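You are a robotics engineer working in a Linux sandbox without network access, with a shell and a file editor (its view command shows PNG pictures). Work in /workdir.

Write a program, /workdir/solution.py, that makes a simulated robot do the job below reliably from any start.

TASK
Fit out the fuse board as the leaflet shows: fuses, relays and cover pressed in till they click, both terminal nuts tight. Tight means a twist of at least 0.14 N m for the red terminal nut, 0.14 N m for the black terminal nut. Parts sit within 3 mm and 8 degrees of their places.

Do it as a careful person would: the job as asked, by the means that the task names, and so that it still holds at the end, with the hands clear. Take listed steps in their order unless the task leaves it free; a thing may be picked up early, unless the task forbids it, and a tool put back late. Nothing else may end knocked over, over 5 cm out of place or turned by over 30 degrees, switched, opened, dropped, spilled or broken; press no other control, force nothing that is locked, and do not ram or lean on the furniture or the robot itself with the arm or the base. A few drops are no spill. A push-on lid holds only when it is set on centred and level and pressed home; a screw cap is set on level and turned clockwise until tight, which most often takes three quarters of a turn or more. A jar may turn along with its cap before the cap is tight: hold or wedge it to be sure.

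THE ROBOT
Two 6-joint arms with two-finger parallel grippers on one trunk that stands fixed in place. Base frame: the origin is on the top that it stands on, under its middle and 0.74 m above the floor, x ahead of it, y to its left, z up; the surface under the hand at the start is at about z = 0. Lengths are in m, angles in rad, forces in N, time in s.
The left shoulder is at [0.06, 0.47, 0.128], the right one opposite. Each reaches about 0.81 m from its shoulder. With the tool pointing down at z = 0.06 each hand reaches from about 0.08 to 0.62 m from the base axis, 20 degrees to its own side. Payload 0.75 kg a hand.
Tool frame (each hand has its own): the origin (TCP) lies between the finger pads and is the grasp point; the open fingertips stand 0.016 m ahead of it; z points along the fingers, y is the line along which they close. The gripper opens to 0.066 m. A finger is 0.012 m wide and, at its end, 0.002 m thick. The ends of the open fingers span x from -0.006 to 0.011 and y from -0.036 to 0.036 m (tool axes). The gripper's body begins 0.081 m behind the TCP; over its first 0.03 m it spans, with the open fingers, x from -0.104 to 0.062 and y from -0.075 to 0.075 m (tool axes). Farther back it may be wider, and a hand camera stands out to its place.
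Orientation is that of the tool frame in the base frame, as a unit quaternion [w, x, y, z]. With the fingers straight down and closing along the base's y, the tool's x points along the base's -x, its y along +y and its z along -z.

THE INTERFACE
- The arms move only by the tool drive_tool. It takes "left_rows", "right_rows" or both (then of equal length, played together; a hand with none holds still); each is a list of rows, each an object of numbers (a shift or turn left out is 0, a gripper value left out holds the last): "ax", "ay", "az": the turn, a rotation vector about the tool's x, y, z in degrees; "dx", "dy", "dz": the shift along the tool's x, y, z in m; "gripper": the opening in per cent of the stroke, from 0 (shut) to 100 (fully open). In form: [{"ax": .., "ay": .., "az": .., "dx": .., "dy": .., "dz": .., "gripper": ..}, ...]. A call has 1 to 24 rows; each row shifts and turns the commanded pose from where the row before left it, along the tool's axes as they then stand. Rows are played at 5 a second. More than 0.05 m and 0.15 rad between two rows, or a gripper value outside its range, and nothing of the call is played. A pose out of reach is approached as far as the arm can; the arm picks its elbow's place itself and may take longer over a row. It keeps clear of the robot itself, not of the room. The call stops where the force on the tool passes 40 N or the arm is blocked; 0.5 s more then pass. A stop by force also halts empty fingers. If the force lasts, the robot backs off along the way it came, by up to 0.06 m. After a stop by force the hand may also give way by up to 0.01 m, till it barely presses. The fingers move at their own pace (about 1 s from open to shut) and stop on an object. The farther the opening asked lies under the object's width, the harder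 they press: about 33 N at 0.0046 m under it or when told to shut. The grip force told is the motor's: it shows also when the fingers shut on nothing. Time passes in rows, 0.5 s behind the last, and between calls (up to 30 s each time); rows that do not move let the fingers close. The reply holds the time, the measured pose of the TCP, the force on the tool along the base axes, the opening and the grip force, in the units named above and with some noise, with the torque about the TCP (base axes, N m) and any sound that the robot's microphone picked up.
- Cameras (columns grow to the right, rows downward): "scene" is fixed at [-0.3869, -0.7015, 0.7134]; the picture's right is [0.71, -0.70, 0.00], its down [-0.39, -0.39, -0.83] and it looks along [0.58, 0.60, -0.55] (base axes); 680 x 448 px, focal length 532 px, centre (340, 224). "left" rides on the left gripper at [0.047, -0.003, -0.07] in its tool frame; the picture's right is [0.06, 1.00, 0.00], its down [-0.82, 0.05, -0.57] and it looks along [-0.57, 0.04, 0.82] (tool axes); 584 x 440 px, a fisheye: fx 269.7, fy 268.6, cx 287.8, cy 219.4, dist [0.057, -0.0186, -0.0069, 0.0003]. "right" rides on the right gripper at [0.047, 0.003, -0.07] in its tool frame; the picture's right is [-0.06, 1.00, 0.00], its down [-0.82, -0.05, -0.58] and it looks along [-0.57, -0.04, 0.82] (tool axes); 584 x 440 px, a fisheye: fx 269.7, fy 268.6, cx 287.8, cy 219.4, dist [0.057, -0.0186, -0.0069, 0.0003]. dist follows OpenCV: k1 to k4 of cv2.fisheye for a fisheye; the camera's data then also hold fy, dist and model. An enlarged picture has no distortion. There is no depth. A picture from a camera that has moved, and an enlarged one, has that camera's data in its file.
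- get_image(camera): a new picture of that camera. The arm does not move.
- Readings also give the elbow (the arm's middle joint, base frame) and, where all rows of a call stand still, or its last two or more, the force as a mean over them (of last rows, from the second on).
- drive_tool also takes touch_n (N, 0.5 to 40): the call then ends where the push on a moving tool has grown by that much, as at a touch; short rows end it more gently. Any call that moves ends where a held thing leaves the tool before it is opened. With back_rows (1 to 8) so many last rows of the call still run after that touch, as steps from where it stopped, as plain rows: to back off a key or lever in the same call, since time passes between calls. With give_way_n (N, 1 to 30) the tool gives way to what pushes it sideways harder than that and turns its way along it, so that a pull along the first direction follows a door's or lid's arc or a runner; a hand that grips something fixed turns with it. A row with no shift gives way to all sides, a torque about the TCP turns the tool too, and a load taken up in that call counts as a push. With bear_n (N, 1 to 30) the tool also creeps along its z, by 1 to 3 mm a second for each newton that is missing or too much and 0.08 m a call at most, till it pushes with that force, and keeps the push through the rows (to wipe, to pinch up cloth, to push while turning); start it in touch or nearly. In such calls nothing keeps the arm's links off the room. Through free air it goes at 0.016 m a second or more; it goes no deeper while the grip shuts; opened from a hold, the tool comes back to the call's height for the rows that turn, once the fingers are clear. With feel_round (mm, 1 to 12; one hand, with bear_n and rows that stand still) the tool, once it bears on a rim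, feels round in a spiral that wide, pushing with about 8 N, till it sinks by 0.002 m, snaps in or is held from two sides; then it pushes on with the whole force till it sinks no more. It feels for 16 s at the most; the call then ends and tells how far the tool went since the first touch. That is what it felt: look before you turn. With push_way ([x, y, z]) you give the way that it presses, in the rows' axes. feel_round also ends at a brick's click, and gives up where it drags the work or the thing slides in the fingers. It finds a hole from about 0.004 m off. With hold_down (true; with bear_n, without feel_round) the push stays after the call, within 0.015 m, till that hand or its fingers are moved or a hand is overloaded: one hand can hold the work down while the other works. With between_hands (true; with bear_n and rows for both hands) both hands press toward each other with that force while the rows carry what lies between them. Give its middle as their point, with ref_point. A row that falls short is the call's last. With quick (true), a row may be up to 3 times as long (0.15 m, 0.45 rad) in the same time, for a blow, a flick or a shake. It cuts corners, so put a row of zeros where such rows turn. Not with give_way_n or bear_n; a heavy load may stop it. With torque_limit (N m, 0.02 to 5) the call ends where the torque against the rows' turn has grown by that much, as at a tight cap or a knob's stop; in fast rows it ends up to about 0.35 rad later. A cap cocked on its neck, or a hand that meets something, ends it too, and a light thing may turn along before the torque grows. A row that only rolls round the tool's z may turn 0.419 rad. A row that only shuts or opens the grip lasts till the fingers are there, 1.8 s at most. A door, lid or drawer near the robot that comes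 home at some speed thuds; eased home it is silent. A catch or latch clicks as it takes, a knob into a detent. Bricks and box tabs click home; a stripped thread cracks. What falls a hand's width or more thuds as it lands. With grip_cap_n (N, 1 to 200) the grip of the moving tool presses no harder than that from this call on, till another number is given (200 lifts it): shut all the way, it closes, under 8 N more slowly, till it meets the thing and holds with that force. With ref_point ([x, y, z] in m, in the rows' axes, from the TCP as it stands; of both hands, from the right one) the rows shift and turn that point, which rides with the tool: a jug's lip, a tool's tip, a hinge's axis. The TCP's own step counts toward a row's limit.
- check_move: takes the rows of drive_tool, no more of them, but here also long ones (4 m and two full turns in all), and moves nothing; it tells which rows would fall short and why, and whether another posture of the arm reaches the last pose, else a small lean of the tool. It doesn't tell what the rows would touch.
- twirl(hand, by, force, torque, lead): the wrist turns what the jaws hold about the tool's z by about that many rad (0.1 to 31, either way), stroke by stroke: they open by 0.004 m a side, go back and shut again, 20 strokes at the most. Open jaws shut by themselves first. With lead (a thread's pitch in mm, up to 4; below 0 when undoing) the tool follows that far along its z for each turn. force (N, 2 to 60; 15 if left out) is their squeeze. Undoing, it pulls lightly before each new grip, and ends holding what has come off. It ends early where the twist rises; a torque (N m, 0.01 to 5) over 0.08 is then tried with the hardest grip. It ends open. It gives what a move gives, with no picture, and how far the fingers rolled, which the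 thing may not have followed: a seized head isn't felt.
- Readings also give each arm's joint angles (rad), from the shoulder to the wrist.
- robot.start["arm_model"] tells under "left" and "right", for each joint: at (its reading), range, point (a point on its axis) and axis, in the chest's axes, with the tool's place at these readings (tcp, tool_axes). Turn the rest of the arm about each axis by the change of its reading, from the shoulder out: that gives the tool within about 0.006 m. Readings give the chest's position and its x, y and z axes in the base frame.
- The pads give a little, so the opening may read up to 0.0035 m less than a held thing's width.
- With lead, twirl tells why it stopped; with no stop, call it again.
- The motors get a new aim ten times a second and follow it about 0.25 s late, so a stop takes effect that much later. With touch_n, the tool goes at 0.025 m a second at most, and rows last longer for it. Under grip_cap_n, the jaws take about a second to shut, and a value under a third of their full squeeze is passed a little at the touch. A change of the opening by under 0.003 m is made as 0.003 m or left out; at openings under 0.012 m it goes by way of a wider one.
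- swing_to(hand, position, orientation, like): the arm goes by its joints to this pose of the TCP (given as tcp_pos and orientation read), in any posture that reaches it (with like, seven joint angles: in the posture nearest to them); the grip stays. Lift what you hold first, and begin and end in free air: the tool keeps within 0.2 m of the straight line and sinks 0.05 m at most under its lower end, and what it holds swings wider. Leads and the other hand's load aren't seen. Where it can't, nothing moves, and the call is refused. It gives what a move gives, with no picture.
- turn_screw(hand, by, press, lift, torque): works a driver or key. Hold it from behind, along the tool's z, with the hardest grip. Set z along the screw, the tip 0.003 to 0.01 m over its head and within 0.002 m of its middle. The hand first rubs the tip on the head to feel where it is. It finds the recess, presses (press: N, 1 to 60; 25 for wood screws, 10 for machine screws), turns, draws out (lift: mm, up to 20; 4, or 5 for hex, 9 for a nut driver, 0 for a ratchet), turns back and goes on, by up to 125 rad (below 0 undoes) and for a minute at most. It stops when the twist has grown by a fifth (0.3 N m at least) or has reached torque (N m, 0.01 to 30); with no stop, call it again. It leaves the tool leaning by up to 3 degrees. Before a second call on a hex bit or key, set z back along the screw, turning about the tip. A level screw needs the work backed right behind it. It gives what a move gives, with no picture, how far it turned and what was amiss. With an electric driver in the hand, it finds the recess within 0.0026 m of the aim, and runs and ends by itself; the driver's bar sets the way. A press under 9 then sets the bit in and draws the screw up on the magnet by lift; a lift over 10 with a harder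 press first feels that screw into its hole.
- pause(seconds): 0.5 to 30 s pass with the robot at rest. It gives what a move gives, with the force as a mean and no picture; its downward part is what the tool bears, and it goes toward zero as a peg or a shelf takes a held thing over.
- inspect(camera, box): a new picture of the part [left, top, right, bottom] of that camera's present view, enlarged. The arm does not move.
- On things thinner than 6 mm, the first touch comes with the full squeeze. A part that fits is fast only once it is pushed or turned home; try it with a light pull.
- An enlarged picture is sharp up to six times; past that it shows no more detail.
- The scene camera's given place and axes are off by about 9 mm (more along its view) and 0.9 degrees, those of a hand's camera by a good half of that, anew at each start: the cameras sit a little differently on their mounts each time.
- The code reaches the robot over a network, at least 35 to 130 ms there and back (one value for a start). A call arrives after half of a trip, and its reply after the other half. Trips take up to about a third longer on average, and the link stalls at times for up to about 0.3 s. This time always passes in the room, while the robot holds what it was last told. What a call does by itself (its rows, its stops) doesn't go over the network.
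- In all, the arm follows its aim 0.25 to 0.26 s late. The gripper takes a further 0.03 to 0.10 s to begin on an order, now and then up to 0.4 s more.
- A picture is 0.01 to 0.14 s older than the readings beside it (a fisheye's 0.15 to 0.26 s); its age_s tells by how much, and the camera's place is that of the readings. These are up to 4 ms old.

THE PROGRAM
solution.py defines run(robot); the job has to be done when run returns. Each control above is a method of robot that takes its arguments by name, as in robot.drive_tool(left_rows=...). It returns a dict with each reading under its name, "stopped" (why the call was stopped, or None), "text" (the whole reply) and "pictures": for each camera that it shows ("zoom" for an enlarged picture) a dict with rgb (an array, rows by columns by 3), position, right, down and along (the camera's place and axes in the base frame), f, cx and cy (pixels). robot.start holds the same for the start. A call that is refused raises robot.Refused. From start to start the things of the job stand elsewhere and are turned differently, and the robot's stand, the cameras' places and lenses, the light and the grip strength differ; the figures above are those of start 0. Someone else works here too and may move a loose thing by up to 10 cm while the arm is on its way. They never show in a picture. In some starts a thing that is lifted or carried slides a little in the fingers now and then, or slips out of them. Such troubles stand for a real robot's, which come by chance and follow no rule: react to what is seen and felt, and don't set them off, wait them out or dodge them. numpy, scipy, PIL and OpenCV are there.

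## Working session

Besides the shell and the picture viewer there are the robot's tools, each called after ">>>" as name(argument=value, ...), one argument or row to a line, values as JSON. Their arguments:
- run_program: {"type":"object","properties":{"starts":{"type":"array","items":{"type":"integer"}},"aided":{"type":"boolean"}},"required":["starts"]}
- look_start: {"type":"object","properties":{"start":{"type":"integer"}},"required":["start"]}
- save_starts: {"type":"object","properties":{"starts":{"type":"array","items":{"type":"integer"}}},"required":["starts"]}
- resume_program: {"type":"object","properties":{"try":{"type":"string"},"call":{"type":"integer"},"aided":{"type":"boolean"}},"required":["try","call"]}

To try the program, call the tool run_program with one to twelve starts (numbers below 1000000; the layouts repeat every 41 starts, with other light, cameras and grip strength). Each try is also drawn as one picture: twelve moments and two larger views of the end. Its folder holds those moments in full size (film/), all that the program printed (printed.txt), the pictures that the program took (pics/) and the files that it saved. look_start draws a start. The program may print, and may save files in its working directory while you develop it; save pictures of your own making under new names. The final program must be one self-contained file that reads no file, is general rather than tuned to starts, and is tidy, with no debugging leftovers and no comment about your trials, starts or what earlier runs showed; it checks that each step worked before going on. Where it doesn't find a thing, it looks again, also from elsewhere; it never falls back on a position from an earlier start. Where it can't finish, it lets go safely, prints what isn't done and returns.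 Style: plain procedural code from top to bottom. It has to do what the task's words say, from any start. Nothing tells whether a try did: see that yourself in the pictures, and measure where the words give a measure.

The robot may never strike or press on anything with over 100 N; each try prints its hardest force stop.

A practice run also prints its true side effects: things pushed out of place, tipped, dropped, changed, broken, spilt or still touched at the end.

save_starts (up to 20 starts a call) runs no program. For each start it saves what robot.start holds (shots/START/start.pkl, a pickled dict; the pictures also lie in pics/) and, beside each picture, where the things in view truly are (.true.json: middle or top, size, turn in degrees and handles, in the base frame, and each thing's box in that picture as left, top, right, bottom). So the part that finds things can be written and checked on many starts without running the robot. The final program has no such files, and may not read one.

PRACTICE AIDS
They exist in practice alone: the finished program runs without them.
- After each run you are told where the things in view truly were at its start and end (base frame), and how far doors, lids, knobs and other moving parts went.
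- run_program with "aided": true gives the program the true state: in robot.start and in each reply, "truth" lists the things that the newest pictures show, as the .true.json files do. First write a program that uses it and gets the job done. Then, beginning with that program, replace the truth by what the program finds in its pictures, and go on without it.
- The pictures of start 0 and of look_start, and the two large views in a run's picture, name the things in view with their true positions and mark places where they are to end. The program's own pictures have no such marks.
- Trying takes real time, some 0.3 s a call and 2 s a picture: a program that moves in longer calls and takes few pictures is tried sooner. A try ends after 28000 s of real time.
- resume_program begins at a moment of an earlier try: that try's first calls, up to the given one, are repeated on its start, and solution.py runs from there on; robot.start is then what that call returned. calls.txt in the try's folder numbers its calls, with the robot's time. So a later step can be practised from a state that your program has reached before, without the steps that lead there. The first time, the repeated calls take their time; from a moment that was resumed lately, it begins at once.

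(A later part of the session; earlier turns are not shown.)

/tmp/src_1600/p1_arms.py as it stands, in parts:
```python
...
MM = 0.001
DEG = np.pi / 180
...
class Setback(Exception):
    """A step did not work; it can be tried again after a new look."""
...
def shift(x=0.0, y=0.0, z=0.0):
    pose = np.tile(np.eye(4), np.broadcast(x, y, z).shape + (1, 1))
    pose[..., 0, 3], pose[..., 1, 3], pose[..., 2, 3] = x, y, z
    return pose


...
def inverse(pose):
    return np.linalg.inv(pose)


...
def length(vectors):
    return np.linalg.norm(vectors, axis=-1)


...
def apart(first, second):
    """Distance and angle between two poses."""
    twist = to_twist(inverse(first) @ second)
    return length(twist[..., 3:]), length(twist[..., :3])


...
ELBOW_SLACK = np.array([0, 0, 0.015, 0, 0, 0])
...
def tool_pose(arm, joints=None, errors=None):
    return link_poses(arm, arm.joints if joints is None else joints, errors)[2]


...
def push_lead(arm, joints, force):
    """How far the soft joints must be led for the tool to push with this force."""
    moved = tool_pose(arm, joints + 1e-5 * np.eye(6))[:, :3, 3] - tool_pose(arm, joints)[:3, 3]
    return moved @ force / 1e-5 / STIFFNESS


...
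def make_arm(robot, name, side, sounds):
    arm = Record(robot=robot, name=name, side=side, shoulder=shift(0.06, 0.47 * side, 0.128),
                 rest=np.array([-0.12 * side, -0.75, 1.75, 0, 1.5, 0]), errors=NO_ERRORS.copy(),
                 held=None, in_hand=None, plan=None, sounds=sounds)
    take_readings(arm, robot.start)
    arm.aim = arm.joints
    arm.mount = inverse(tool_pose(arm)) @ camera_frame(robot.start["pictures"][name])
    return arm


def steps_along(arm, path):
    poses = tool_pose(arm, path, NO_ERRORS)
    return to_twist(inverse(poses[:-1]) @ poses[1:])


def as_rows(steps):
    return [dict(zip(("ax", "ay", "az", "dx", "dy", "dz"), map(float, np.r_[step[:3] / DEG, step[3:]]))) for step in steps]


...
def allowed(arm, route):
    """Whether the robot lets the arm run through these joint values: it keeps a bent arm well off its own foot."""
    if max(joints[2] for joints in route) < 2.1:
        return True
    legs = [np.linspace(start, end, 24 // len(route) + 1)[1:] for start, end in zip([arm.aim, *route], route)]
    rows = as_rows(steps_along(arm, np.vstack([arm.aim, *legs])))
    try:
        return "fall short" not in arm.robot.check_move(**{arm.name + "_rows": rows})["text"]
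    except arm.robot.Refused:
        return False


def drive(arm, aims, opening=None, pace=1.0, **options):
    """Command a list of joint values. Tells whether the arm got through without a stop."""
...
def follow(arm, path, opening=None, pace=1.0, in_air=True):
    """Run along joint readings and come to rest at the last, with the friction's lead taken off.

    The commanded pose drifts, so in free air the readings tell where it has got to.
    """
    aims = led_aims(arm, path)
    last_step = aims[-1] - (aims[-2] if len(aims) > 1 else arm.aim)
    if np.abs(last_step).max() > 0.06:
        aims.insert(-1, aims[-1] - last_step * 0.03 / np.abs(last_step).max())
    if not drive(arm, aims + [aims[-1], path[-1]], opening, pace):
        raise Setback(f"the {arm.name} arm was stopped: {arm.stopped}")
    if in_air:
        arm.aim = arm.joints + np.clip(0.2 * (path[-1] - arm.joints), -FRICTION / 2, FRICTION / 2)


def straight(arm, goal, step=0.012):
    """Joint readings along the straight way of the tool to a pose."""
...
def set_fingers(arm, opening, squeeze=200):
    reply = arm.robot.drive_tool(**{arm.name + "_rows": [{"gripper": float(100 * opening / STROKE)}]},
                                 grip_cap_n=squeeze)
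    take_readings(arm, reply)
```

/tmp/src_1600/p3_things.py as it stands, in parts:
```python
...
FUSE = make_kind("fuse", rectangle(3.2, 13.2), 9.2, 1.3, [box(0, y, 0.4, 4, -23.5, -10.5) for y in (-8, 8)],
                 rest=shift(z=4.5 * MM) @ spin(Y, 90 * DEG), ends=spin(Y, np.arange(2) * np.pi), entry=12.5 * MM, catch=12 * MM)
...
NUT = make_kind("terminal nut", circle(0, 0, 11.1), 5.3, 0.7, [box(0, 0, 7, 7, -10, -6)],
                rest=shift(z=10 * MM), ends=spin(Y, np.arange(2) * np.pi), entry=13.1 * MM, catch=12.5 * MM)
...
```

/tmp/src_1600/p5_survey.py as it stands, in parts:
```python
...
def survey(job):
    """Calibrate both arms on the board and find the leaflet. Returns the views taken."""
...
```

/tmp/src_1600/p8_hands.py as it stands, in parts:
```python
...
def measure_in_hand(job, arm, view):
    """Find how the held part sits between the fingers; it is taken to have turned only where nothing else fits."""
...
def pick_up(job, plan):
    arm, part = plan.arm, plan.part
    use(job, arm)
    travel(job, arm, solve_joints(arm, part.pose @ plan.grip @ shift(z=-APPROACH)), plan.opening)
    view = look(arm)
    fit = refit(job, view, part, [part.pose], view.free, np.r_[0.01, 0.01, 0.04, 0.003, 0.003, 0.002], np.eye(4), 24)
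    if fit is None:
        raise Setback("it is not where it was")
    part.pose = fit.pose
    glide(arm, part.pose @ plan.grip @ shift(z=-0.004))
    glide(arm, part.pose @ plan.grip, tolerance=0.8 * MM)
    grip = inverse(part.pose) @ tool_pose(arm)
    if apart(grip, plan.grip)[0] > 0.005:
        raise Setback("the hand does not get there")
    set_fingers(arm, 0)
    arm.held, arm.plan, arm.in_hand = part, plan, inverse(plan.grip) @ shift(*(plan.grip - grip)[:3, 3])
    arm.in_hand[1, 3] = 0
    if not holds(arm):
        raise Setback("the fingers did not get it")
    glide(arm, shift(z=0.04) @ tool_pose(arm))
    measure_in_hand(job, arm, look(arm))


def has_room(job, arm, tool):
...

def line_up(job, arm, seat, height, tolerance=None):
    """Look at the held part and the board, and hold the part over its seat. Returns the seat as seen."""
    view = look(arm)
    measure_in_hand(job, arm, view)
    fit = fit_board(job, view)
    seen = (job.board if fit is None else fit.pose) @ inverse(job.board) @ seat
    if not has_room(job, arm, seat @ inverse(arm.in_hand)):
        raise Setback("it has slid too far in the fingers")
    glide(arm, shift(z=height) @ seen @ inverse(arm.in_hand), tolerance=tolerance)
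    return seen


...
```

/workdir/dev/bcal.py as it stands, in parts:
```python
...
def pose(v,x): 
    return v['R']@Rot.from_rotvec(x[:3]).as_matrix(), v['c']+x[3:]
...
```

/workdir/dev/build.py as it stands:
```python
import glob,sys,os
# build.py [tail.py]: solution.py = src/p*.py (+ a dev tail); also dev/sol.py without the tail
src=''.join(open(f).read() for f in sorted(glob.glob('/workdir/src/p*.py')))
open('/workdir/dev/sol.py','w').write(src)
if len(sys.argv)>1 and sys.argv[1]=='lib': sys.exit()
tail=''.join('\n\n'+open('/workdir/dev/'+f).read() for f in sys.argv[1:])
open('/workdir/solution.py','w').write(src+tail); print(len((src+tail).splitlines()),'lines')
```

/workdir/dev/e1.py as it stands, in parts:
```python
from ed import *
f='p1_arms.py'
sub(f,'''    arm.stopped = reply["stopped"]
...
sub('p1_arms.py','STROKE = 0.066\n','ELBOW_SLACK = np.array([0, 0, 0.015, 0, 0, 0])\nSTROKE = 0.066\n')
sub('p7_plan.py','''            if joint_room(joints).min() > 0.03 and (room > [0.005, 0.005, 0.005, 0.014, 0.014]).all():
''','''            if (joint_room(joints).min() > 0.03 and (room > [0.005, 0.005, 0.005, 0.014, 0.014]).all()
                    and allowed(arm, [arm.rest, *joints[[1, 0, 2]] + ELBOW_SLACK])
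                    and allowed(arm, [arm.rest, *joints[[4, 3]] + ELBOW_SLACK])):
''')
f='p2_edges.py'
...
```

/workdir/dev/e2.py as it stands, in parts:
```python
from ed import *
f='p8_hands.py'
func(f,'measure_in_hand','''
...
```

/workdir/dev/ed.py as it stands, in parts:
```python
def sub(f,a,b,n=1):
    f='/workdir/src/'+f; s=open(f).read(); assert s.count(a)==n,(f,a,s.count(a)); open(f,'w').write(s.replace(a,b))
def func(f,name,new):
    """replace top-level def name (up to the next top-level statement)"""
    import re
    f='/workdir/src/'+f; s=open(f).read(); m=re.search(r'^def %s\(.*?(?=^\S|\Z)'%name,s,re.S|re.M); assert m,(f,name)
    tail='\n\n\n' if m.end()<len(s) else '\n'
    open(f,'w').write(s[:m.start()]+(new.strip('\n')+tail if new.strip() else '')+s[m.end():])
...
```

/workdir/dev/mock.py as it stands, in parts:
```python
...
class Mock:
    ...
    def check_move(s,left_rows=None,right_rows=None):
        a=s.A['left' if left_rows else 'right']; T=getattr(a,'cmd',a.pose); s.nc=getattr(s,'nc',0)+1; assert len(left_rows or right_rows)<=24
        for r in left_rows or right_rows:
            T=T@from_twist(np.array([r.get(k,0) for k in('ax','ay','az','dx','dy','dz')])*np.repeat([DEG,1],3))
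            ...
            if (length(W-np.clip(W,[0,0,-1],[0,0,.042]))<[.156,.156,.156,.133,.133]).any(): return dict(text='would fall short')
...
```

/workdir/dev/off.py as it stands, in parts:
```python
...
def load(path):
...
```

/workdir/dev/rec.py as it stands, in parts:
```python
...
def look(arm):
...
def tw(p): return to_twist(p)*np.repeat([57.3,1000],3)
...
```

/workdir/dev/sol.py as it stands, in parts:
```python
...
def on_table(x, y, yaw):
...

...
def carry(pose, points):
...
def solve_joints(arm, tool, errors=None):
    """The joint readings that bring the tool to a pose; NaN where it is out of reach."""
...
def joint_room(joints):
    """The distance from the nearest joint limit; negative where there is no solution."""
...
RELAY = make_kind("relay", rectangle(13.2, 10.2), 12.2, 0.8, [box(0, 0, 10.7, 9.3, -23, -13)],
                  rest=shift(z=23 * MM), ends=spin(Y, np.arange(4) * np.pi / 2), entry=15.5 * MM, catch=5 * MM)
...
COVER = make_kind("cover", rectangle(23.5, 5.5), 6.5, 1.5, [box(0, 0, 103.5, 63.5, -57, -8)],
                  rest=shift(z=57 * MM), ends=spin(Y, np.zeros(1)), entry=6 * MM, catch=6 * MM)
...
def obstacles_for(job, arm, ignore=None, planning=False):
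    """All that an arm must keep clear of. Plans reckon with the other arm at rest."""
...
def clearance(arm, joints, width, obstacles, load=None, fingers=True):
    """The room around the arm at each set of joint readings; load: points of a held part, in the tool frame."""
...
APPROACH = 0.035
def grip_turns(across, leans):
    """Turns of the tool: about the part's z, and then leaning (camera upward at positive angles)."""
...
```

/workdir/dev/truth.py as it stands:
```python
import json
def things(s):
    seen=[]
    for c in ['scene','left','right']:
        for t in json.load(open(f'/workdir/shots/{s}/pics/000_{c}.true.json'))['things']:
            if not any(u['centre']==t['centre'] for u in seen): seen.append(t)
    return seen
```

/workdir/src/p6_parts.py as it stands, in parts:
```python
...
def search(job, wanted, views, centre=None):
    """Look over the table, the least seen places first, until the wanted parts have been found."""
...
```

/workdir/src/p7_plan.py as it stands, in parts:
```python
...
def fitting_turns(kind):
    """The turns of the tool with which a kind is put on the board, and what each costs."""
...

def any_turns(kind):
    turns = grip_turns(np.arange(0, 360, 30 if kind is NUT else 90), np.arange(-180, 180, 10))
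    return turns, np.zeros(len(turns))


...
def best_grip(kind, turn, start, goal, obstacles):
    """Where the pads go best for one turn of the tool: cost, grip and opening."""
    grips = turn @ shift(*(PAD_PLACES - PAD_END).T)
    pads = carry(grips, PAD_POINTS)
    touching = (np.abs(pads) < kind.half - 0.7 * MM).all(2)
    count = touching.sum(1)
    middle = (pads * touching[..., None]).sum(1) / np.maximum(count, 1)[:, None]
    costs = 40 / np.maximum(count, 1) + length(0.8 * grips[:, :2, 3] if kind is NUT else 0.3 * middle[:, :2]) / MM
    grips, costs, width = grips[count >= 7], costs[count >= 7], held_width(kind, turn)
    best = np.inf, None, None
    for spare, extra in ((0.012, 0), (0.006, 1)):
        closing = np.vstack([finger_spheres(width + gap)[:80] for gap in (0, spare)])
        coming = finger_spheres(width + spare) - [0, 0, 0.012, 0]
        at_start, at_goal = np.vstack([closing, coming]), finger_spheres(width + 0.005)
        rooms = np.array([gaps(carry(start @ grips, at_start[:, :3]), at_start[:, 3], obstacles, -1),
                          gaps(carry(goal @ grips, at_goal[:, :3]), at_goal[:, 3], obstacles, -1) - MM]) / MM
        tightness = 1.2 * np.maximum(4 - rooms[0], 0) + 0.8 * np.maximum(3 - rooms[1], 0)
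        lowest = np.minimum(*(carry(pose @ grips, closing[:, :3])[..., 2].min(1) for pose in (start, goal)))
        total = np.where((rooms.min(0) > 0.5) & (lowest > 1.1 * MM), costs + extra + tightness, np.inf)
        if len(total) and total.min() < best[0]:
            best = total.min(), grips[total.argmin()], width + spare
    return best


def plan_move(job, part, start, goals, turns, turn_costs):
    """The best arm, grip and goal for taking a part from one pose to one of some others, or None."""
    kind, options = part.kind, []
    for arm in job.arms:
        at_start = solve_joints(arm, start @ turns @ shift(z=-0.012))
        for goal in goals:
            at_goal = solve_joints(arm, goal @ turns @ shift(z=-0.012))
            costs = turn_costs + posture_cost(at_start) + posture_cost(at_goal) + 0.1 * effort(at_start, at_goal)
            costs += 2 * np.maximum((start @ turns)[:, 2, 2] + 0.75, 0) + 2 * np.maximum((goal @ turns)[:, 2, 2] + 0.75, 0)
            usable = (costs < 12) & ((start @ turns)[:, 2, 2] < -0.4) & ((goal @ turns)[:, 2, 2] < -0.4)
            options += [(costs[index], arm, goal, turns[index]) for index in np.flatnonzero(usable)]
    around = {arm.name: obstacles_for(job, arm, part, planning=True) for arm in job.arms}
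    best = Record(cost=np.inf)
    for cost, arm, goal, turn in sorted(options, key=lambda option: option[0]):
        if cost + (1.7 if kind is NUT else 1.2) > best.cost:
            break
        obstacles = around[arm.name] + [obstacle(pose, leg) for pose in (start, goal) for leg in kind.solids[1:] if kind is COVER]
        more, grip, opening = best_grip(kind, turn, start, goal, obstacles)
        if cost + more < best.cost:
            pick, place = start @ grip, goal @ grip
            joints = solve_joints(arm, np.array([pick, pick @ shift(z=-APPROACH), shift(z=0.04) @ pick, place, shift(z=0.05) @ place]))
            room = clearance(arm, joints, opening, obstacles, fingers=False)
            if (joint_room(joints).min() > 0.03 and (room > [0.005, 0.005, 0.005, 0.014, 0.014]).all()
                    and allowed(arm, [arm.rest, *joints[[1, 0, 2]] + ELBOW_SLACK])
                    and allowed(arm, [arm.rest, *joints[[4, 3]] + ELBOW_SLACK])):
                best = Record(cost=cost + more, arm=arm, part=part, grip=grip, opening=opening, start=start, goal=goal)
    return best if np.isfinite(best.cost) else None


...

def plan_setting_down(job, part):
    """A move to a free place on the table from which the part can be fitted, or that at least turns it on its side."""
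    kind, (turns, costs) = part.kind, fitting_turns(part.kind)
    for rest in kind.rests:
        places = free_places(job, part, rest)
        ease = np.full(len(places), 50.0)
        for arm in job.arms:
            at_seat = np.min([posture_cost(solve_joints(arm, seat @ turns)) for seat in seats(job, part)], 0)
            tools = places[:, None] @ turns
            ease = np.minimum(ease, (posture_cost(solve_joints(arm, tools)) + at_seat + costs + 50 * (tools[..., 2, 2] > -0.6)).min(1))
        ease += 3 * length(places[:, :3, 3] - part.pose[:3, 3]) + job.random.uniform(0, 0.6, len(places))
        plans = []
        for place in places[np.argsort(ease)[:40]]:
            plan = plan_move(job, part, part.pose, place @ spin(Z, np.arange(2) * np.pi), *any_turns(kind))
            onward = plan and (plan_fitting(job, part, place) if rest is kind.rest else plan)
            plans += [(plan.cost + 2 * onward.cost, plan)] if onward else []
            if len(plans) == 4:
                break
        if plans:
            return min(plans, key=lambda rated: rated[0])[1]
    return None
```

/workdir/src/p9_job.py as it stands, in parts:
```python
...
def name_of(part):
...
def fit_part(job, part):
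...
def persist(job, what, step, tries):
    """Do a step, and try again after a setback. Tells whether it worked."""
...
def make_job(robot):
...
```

```bash
cd /workdir/dev; python3 - <<'E'
from ed import *
func('p1_arms.py','glide','''
def glide(arm, goal, opening=None, tolerance=np.inf):
    """Move the tool straight and correct its place to within a tolerance; where it bears on something, stop pushing."""
    for _ in range(4):
        follow(arm, straight(arm, goal), opening)
        tool = tool_pose(arm)
        if arm.bearing > 8 and tool[2, 3] > goal[2, 3] + MM:
            drive(arm, [arm.aim + push_lead(arm, arm.joints, np.array([0, 0, arm.bearing]))])
            arm.aim = arm.joints
            return
        if length((goal - tool)[:3, 3] * [1, 1, 0.6]) < tolerance:
            return
        if apart(tool, goal)[1] < 0.6 * DEG:
            goal = shift(*(goal - tool)[:3, 3]) @ tool
''')
sub('p8_hands.py',"def line_up(job, arm, seat, height, tolerance=None):","def line_up(job, arm, seat, height, tolerance=np.inf):")
sub('p8_hands.py',"""    glide(arm, part.pose @ plan.grip @ shift(z=-0.004))
    glide(arm, part.pose @ plan.grip, tolerance=0.8 * MM)
    grip = inverse(part.pose) @ tool_pose(arm)
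    if apart(grip, plan.grip)[0] > 0.005:
        raise Setback("the hand does not get there")
    set_fingers(arm, 0)
""","""    part.failed_grips.append(part.pose @ plan.grip)
    for back, tolerance in ((0.015, plan.play), (0.006, 2 * plan.play), (0, 0.8 * MM)):
        glide(arm, part.pose @ plan.grip @ shift(z=-back), tolerance=tolerance)
        grip = inverse(part.pose) @ tool_pose(arm)
        if apart(grip, plan.grip @ shift(z=-back))[0] > 0.0045:
            raise Setback("something is in the fingers' way")
    set_fingers(arm, 0)
""")
sub('p8_hands.py',"""    glide(arm, shift(z=0.04) @ tool_pose(arm))
    measure_in_hand(job, arm, look(arm))
""","""    glide(arm, shift(z=0.04) @ tool_pose(arm))
    measure_in_hand(job, arm, look(arm))
    part.failed_grips = []
""")
sub('p7_plan.py',"""    \"\"\"Where the pads go best for one turn of the tool: cost, grip and opening.\"\"\"""","""    \"\"\"Where the pads go best for one turn of the tool: cost, grip, opening and the fingers' play on the way in.\"\"\"""")
sub('p7_plan.py',"best = np.inf, None, None\n","best = np.inf, None, None, None\n")
sub('p7_plan.py',"best = total.min(), grips[total.argmin()], width + spare","best = total.min(), grips[total.argmin()], width + spare, max(0.4 * rooms[0, total.argmin()], 0.7) * MM")
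sub('p7_plan.py',"more, grip, opening = best_grip(","more, grip, opening, play = best_grip(")
sub('p7_plan.py',"grip=grip, opening=opening, start=start","grip=grip, opening=opening, play=play, start=start")
sub('p7_plan.py',"""            options += [(costs[index], arm""","""            costs += 4 * failures_like(part, start @ turns)
            options += [(costs[index], arm""")
sub('p7_plan.py','''def plan_move(''','''def failures_like(part, tools):
    """How often the fingers have failed to get a part from about these poses of the tool."""
    return sum((tools[:, :3, 2] @ failed[:3, 2] > 0.96) & (np.abs(tools[:, :3, 1] @ failed[:3, 1]) > 0.96)
               & (length(tools[:, :3, 3] - failed[:3, 3]) < 0.03) for failed in part.failed_grips)


def plan_move(''')
E
cat > xo.py <<'E'
# dev: only the parts that do not lie at rest (or those named)
def odd(job,p):
    if p.pose is None: return True
    h=inverse(job.board)@p.pose
    return abs(p.pose[2,3]-p.kind.rest[2,3])>0.0035 or abs(abs(p.pose[2,2])-abs(p.kind.rest[2,2]))>.1 or (p.kind is FUSE and abs(p.pose[2,1])>.15) or (p.kind is NUT and abs(p.pose[1,3])>.3)
def _run(robot):
    job=make_job(robot)
    if persist(job,"the first look round",lambda:search(job,job.parts,survey(job)),3):
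        todo=[p for p in job.parts[:-1] if odd(job,p)]; print('ODD',[(name_of(p),p.pose is not None and tw(p.pose)) for p in todo])
        for part in todo: persist(job,name_of(part),lambda:part.fitted or fit_part(job,part),6)
E
python3 build.py rec.py xd.py xo.py; time python3 mock.py 23 2>&1 | tail -40
```

```text
1797 lines
Still running in the background as job /tmp/bash_jobs.1000/995b79d07bf0 (pid 6327).
```

```bash
cat /tmp/mock/log.txt | cut -c1-170 | tail -20; wc -l /tmp/mock/log.txt; ps aux --sort=-rss | head -3; ls -la /tmp/mock | tail
```

```text
2126 277.5999999999947 check_move right allowed<plan_move<plan_setting_down<g<fetch<fit_part {'right_rows': 24}     would fall short
2127 277.5999999999947 check_move right allowed<plan_move<plan_setting_down<g<fetch<fit_part {'right_rows': 24}     would fall short
2128 277.5999999999947 check_move right allowed<plan_move<plan_setting_down<g<fetch<fit_part {'right_rows': 24}     would fall short
2129 277.5999999999947 check_move right allowed<plan_move<plan_setting_down<g<fetch<fit_part {'right_rows': 24}     would fall short
2130 277.5999999999947 check_move right allowed<plan_move<plan_setting_down<g<fetch<fit_part {'right_rows': 24}     would fall short
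2131 277.5999999999947 check_move right allowed<plan_move<plan_setting_down<g<fetch<fit_part {'right_rows': 24}     would fall short
2132 277.5999999999947 check_move right allowed<plan_move<plan_setting_down<g<fetch<fit_part {'right_rows': 24}     would fall short
2133 277.5999999999947 check_move right allowed<plan_move<plan_setting_down<g<fetch<fit_part {'right_rows': 24}     would fall short
2134 277.5999999999947 check_move right allowed<plan_move<plan_setting_down<g<fetch<fit_part {'right_rows': 24}     would fall short
2135 277.5999999999947 check_move right allowed<plan_move<plan_setting_down<g<fetch<fit_part {'right_rows': 24}     would fall short
2136 277.5999999999947 check_move right allowed<plan_move<plan_setting_down<g<fetch<fit_part {'right_rows': 24}     would fall short
2137 277.5999999999947 check_move right allowed<plan_move<plan_setting_down<g<fetch<fit_part {'right_rows': 24}     would fall short
2138 277.5999999999947 check_move right allowed<plan_move<plan_setting_down<g<fetch<fit_part {'right_rows': 24}     would fall short
2139 277.5999999999947 check_move right allowed<plan_move<plan_setting_down<g<fetch<fit_part {'right_rows': 24}     would fall short
2140 277.5999999999947 check_move right allowed<plan_move<plan_setting_down<g<fetch<fit_part {'right_rows': 24}     would fall short
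2141 277.5999999999947 check_move right allowed<plan_move<plan_setting_down<g<fetch<fit_part {'right_rows': 24}     would fall short
2142 277.5999999999947 check_move right allowed<plan_move<plan_setting_down<g<fetch<fit_part {'right_rows': 24}     would fall short
2143 277.5999999999947 check_move right allowed<plan_move<plan_setting_down<g<fetch<fit_part {'right_rows': 24}     would fall short
2144 277.5999999999947 check_move right allowed<plan_move<plan_setting_down<g<fetch<fit_part {'right_rows': 24}     would fall short
2145 277.5999999999947 check_move right allowed<plan_move<plan_setting_down<g<fetch<fit_part {'right_rows': 24}     would fall short
2145 /tmp/mock/log.txt
USER       PID %CPU %MEM    VSZ   RSS TTY      STAT START   TIME COMMAND
-rw-r--r-- 1 agent agent     9738 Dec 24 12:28 ck63.pkl
-rw-r--r-- 1 agent agent     9664 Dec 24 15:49 ck67.pkl
-rw-r--r-- 1 agent agent    10655 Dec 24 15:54 ck70.pkl
-rw-r--r-- 1 agent agent     9702 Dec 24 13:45 ck77.pkl
-rw-r--r-- 1 agent agent     9564 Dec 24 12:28 ck79.pkl
-rw-r--r-- 1 agent agent     9638 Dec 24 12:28 ck93.pkl
-rw-r--r-- 1 agent agent     9744 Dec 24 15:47 ck95.pkl
-rw-r--r-- 1 agent agent     9634 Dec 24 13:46 ck98.pkl
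-rw-r--r-- 1 agent agent   283736 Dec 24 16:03 log.txt
-rw-r--r-- 1 agent agent 87336200 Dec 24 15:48 views.pkl
```

```bash
pkill -f mock.py; sleep 1; cat /tmp/bash_jobs.1000/995b79d07bf0/stdout; grep -v check_move /tmp/mock/log.txt | tail -5 | cut -c1-200; cd /workdir/dev; python3 - <<'E'
from truth import things
import numpy as np
for s in range(40):
    for t in things(s):
        c=np.array(t['centre'])
        r=min(np.hypot(c[0]-.06,c[1]-sd*.47) for sd in (1,-1))
        if r<.2: print(s,t['name'],c,'r=%.3f'%r)
E
```

```text
1797 lines
292 272.3999999999949 get_image right look<look<glance<look_at<examine<g {'camera': 'right'}     
1235 273.4999999999949 drive_tool right travel<glance<look_at<examine {'right_rows': 3} [ 0.09 -0.3   0.07] [0, 0, 0] [0, 0, 0.0] 0.066 ['']
1236 273.4999999999949 get_image right look<look<glance<look_at<examine<g {'camera': 'right'}     
1239 277.5999999999947 drive_tool right travel<glance<look_at<examine {'right_rows': 18} [ 0.09 -0.32  0.09] [0, 0, 0] [0, 0, 0.0] 0.066 ['']
1240 277.5999999999947 get_image right look<look<glance<look_at<examine<g {'camera': 'right'}     
3 cream relay [0.17  0.368 0.018] r=0.150
4 cream relay [0.2   0.337 0.018] r=0.193
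4 black terminal nut [ 0.112 -0.304  0.008] r=0.174
5 red fuse [0.165 0.304 0.005] r=0.196
5 cream relay [0.203 0.362 0.018] r=0.179
7 green fuse [0.173 0.318 0.005] r=0.189
8 black terminal nut [ 0.21  -0.492  0.008] r=0.152
9 black terminal nut [ 0.233 -0.436  0.008] r=0.176
10 blue fuse [0.195 0.349 0.005] r=0.181
10 black relay [0.233 0.429 0.018] r=0.178
13 orange fuse [0.205 0.356 0.005] r=0.184
14 red fuse [0.164 0.349 0.005] r=0.160
15 yellow fuse [0.228 0.37  0.005] r=0.196
15 black terminal nut [ 0.213 -0.347  0.008] r=0.196
16 green fuse [0.096 0.332 0.005] r=0.143
17 orange fuse [0.133 0.296 0.005] r=0.189
18 red fuse [0.191 0.384 0.005] r=0.157
19 blue fuse [0.085 0.293 0.005] r=0.179
21 orange fuse [0.221 0.422 0.005] r=0.168
23 black terminal nut [ 0.071 -0.349  0.008] r=0.121
25 green fuse [0.112 0.292 0.005] r=0.185
26 orange fuse [0.197 0.357 0.005] r=0.178
26 black terminal nut [ 0.174 -0.344  0.008] r=0.170
27 green fuse [0.215 0.409 0.005] r=0.167
28 black relay [0.155 0.338 0.018] r=0.163
28 black terminal nut [ 0.211 -0.347  0.008] r=0.195
29 yellow fuse [0.165 0.352 0.005] r=0.158
29 cream relay [0.099 0.274 0.018] r=0.200
29 red terminal nut [ 0.084 -0.314  0.008] r=0.158
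30 red terminal nut [ 0.2   -0.458  0.008] r=0.141
31 blue fuse [0.099 0.287 0.005] r=0.187
31 yellow fuse [0.195 0.415 0.005] r=0.146
33 green fuse [0.238 0.379 0.005] r=0.200
35 orange fuse [0.159 0.304 0.005] r=0.193
35 red terminal nut [ 0.126 -0.359  0.008] r=0.129
36 black terminal nut [ 0.184 -0.409  0.008] r=0.138
37 yellow fuse [0.16  0.315 0.005] r=0.184
38 red fuse [0.23  0.384 0.005] r=0.191
38 red terminal nut [ 0.137 -0.356  0.008] r=0.138
```

```bash
cd /workdir/dev; python3 build.py lib; cat > t38.py <<'E'
from t22 import *
import sol
J=pickle.load(open('/dev/null','rb')) if 0 else None
K=dict(F=FUSE,R=RELAY,N=NUT,C=COVER)
class U(pickle.Unpickler):
    def persistent_load(s,k): return K.get(k)
J=U(open('/tmp/mock/ck70.pkl','rb')).load()
p=J.parts[10]; print(p.pose); arm=J.arms[1]
def ok(T):
    W=carry(shift(-.06,.47)@T,np.array([[0,.034,-.078],[0,0,-.078],[0,-.034,-.078],[0,.035,-.015],[0,-.035,-.015]]))
    return (length(W-np.clip(W,[0,0,-1],[0,0,.042]))-[.156,.156,.156,.133,.133])*1000
p.pose=shift(.071,-.349)@NUT.rest
ob=obstacles_for(J,arm,p,planning=True)
for ac in range(0,360,30):
  for le in range(-60,61,10):
    turn=grip_turns([ac],[le])[0]
    c,g,o,pl=best_grip(NUT,turn,p.pose,on_table(.2,-.25,0)@NUT.rest,ob)
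    if g is None: continue
    T=p.pose@g; q=solve_joints(arm,np.array([T,T@shift(z=-APPROACH),shift(z=.04)@T]))
    if ok(T).min()>-5 and joint_room(q).min()>0: print(ac,le,round(c,1),ok(T).min().round(),ok(T@shift(z=-APPROACH)).min().round(),ok(shift(z=.04)@T).min().round(),joint_room(q),clearance(arm,q,o,ob,fingers=False)*1000)
E
python3 t38.py; ls x4*.py; head -40 x41.py
```

```text
[[ 1.    0.    0.    0.07]
 [ 0.    1.    0.   -0.35]
 [ 0.    0.    1.    0.01]
 [ 0.    0.    0.    1.  ]]
60 30 12.0 -2.0 16.0 1.0 [0.36 0.45 0.41] [35.39 40.   38.59]
60 40 13.2 2.0 24.0 4.0 [0.45 0.55 0.48] [20.87 40.   40.  ]
60 50 13.6 4.0 31.0 5.0 [0.53 0.62 0.55] [-5.48 17.02 34.52]
60 60 13.8 6.0 36.0 7.0 [0.61 0.51 0.5 ] [-30.29 -12.79   9.71]
90 20 3.6 -2.0 11.0 1.0 [0.26 0.35 0.32] [13.24 26.91 17.01]
90 30 5.2 2.0 20.0 5.0 [0.35 0.45 0.4 ] [31.85 40.   35.45]
90 40 6.0 6.0 28.0 8.0 [0.44 0.54 0.48] [20.9 40.  40. ]
90 50 6.7 8.0 35.0 10.0 [0.53 0.61 0.54] [-4.1 18.4 35.9]
90 60 6.5 10.0 40.0 11.0 [0.6  0.51 0.49] [-31.19 -13.69   8.81]
x4.py
x40.py
x41.py
def run(robot):
    import re,pickle
    job=make_job(robot); a=job.arms[0]; rng=np.random.default_rng(1); out=[]
    job.fixtures={}
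    q0=np.array([-.6,-.3,1.8,0,1.4,0]); follow(job.arms[1],[job.arms[1].rest]); follow(a,[q0]); 
    while len(out)<260:
        b=rng.uniform(-110,30)*DEG; z=rng.choice([.02,.03,.06,.15,.25]); d=rng.uniform(0,6.28); lean=rng.choice([0,0,15,30,45,55])*DEG
        R=spin(Z,d)@spin(Y,lean)@spin(Z,rng.uniform(0,6.28))@spin(Y,np.pi)
        rs=np.linspace(.30,.03,19); T=shift(.06+rs*np.cos(b),.47+rs*np.sin(b),z)@R
        q=solve_joints(a,T); ok=np.isfinite(q).all(1)&(np.abs(q[:,[0,3,5]])<3).all(1)&(q[:,2]<3.08)&(q[:,4]<2.15)&(q[:,4]>.15)&(q[:,1]>-1.75)
        ok[1:]&=np.abs(np.diff(q,axis=0)).max(1)<.5
        n=len(ok) if ok.all() else ok.argmin()
        if n<6: continue
        Q=np.vstack([np.linspace(a.aim,q[0],6),q[1:n]]); P=tool_pose(a,Q); S=to_twist(inverse(P[:-1])@P[1:])
        rows=[dict(zip(("ax","ay","az","dx","dy","dz"),map(float,np.r_[s[:3]/DEG,s[3:]]))) for s in S]
        try: t=robot.check_move(left_rows=rows)['text']
        except robot.Refused as e: t='refused '+str(e)
        out.append((Q[1:],t))
    pickle.dump(out,open('self.pkl','wb'))
```

```bash
cd /workdir/dev; python3 - <<'E'
from ed import *
func('p7_plan.py','any_turns','')
sub('p7_plan.py','''def plan_setting_down(job, part):
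    """A move to a free place on the table from which the part can be fitted, or that at least turns it on its side."""
    kind, (turns, costs) = part.kind, fitting_turns(part.kind)
    for rest in kind.rests:
''','''def lifting_turns(job, part):
    """The turns of the tool with which a part can be lifted from where it lies."""
    turns = grip_turns(np.arange(0, 360, 30 if part.kind is NUT else 90), np.arange(-180, 180, 10))
    return turns[[plan_move(job, part, part.pose, [shift(z=0.05) @ part.pose], turn[None], 0) is not None for turn in turns]]


def plan_setting_down(job, part):
    """A move to a free place on the table from which the part can be fitted, or that at least turns it on its side."""
    kind, (turns, costs), lifts = part.kind, fitting_turns(part.kind), lifting_turns(job, part)
    for rest in kind.rests:
''')
sub('p7_plan.py',"np.arange(2) * np.pi), *any_turns(kind))","np.arange(2) * np.pi), lifts, 0)")
sub('p7_plan.py',"""            if (joint_room(joints).min() > 0.03 and (room > [0.005, 0.005, 0.005, 0.014, 0.014]).all()
                    and allowed(arm, [arm.rest, *joints[[1, 0, 2]] + ELBOW_SLACK])
                    and allowed(arm, [arm.rest, *joints[[4, 3]] + ELBOW_SLACK])):
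                best = Record(cost=cost + more, arm=arm, part=part, grip=grip, opening=opening, play=play, start=start, goal=goal)
""","""            if joint_room(joints).min() > 0.03 and (room > [0.005, 0.005, 0.005, 0.014, 0.014]).all():
                cost += more + cramp(arm, joints[[1, 0, 2]]) + cramp(arm, joints[[4, 3]])
                if cost < best.cost:
                    best = Record(cost=cost, arm=arm, part=part, grip=grip, opening=opening, play=play, start=start, goal=goal)
""")
sub('p7_plan.py','''def plan_move(''','''def cramp(arm, route):
    """The cost of postures that bring the hand near the arm's own foot; infinite if the robot won't go there."""
    return next((cost for cost, slack in ((0, 1), (4, 0), (8, -0.5)) if allowed(arm, [arm.rest, *route + slack * ELBOW_SLACK])), np.inf)


def plan_move(''')
sub('p1_arms.py','''    legs = [np.linspace(start, end, 24 // len(route) + 1)[1:] for start, end in zip([arm.aim, *route], route)]
    rows = as_rows(steps_along(arm, np.vstack([arm.aim, *legs])))
    try:
        return "fall short" not in arm.robot.check_move(**{arm.name + "_rows": rows})["text"]
    except arm.robot.Refused:
        return False
''','''    legs = [np.linspace(start, end, 24 // len(route) + 1)[1:] for start, end in zip([arm.aim, *route], route)]
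    rows, key = as_rows(steps_along(arm, np.vstack([arm.aim, *legs]))), np.round([arm.aim, *route], 3).tobytes()
    if key not in arm.verdicts:
        try:
            arm.verdicts[key] = "fall short" not in arm.robot.check_move(**{arm.name + "_rows": rows})["text"]
        except arm.robot.Refused:
            arm.verdicts[key] = False
    return arm.verdicts[key]
''')
sub('p1_arms.py',"held=None, in_hand=None, plan=None, sounds=sounds)","held=None, in_hand=None, plan=None, sounds=sounds, verdicts={})")
sub('p1_arms.py','''opening, pace):
        raise Setback(f"the {arm.name} arm was stopped: {arm.stopped}")
''','''opening, pace):
        if arm.stopped != "out of reach" or apart(tool_pose(arm), tool_pose(arm, path[-1]))[0] > 0.005:
            raise Setback(f"the {arm.name} arm was stopped: {arm.stopped}")
''')
E
grep -h "out of reach" ../runs/0*/log.txt | cut -c1-420 | head -5; python3 build.py rec.py xd.py xo.py; time timeout 500 python3 -u mock.py 23 2>&1 | tail -40
```

```text
1806 lines
    crept 184@199 [-0.  0. -0. -0. -0.  6.] 2 
    pressed 186@201 [ 0.9  -1.94 -0.35  7.32  4.15 -0.73] 3 
CK 188 
PART 7 orange fuse 188@203
  exam 192@209 (array([136.04, 176.88,   4.67]), 'zaxis', array([ 0.62, -0.79, -0.  ]), 'sure', 0.18)
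  stage [ 90.74 -52.39  90.74 125.    50.     4.5 ] cpu 34
  pick 238@209 left cost 3.4 [-127.29    0.    127.29   13.3    -0.      3.  ] 0.041
    inhand 247@218 1.0 [-0.08  0.01  0.02  0.66 -0.04 -0.08]
    refit [ 0.95  0.04 -0.07 -0.98 -0.17  0.62] w 0.028028764273692858
    inhand 250@220 1.0 [-0.05  0.01  0.   -0.03 -0.    0.01]
  exam 258@231 (array([124.7 ,  50.48,   4.51]), 'zaxis', array([ 0.5 , -0.87, -0.  ]), 'sure', 0.19)
  pick 258@231 right cost 7.1 [  -0.   -132.01   -0.     15.38    0.      5.78] 0.041
    inhand 267@247 1.0 [-0.01  0.   -0.05  0.17 -0.05  0.03]
    refit [ 0.41 -0.93  0.06 -0.41 -0.01 -0.69] w 0.028088516116526154
    inhand 270@254 1.0 [-0.02  0.   -0.    0.02  0.    0.03]
    inhand 272@255 1.0 [-0.02  0.    0.   -0.   -0.    0.  ]
    board [ 0. -0.  0.]
    lined 273@256 [ 0. -0.  0.  0. -0. 15.] 3 
    crept 274@257 [-0.  0.  0. -0. -0.  6.] 3 
    pressed 276@260 [-0.56 -1.96  0.21  6.94 -3.3  -0.62] 4 
CK 278 
PART 10 black terminal nut 278@262
  exam 286@270 (array([  70.98, -348.98,    9.99]), 'zaxis', array([0., 0., 1.]), 'sure', 0.2)
  stage [   0.    0.    0.  100. -225.   10.] cpu 7
  pick 388@270 right cost 10.0 [ 110.41 -110.41   29.58    0.      4.15    7.19] 0.036
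    inhand 397@278 1.0 [ 0.    0.    0.   -0.03 -0.24 -0.16]
    refit [-0.   -0.    0.    0.01  0.19 -0.01] w 0.0226
    inhand 399@280 1.0 [ 0.    0.   -0.    0.02  0.01 -0.28]
  exam 407@292 (array([ 100.02, -224.93,    9.99]), 'zaxis', array([0., 0., 1.]), 'sure', 0.2)
  pick 408@292 right cost 2.3 [-180.01    0.      0.      0.     -0.     10.3 ] 0.036
    inhand 417@300 1.0 [-0.   -0.    0.   -0.21  0.03 -0.28]
    refit [-0.   -0.   -0.    0.06 -0.09 -0.04] w 0.0226
    inhand 420@302 1.0 [-0.   -0.    0.   -0.2  -0.01 -0.28]
    inhand 422@303 1.0 [-0.   -0.    0.   -0.16  0.01 -0.25]
    board [0. 0. 0.]
    lined 423@304 [-0.  -0.  -0.  -0.  -0.  15.6] 4 
    crept 424@306 [-0.   0.   0.  -0.  -0.   6.5] 4 
    twist 483@458 True
END t 459.9999999999866 calls 485 pics 60 {'thud': 0, 'pop': 0, 'crack': 0, 'left the tool': 0, 'snap': 4}
== start 23 seated 5 calls 207 pics 60 t 460 real 85 MB 373 checks 218
real	1m25.295s
user	1m24.910s
sys	0m0.370s
```

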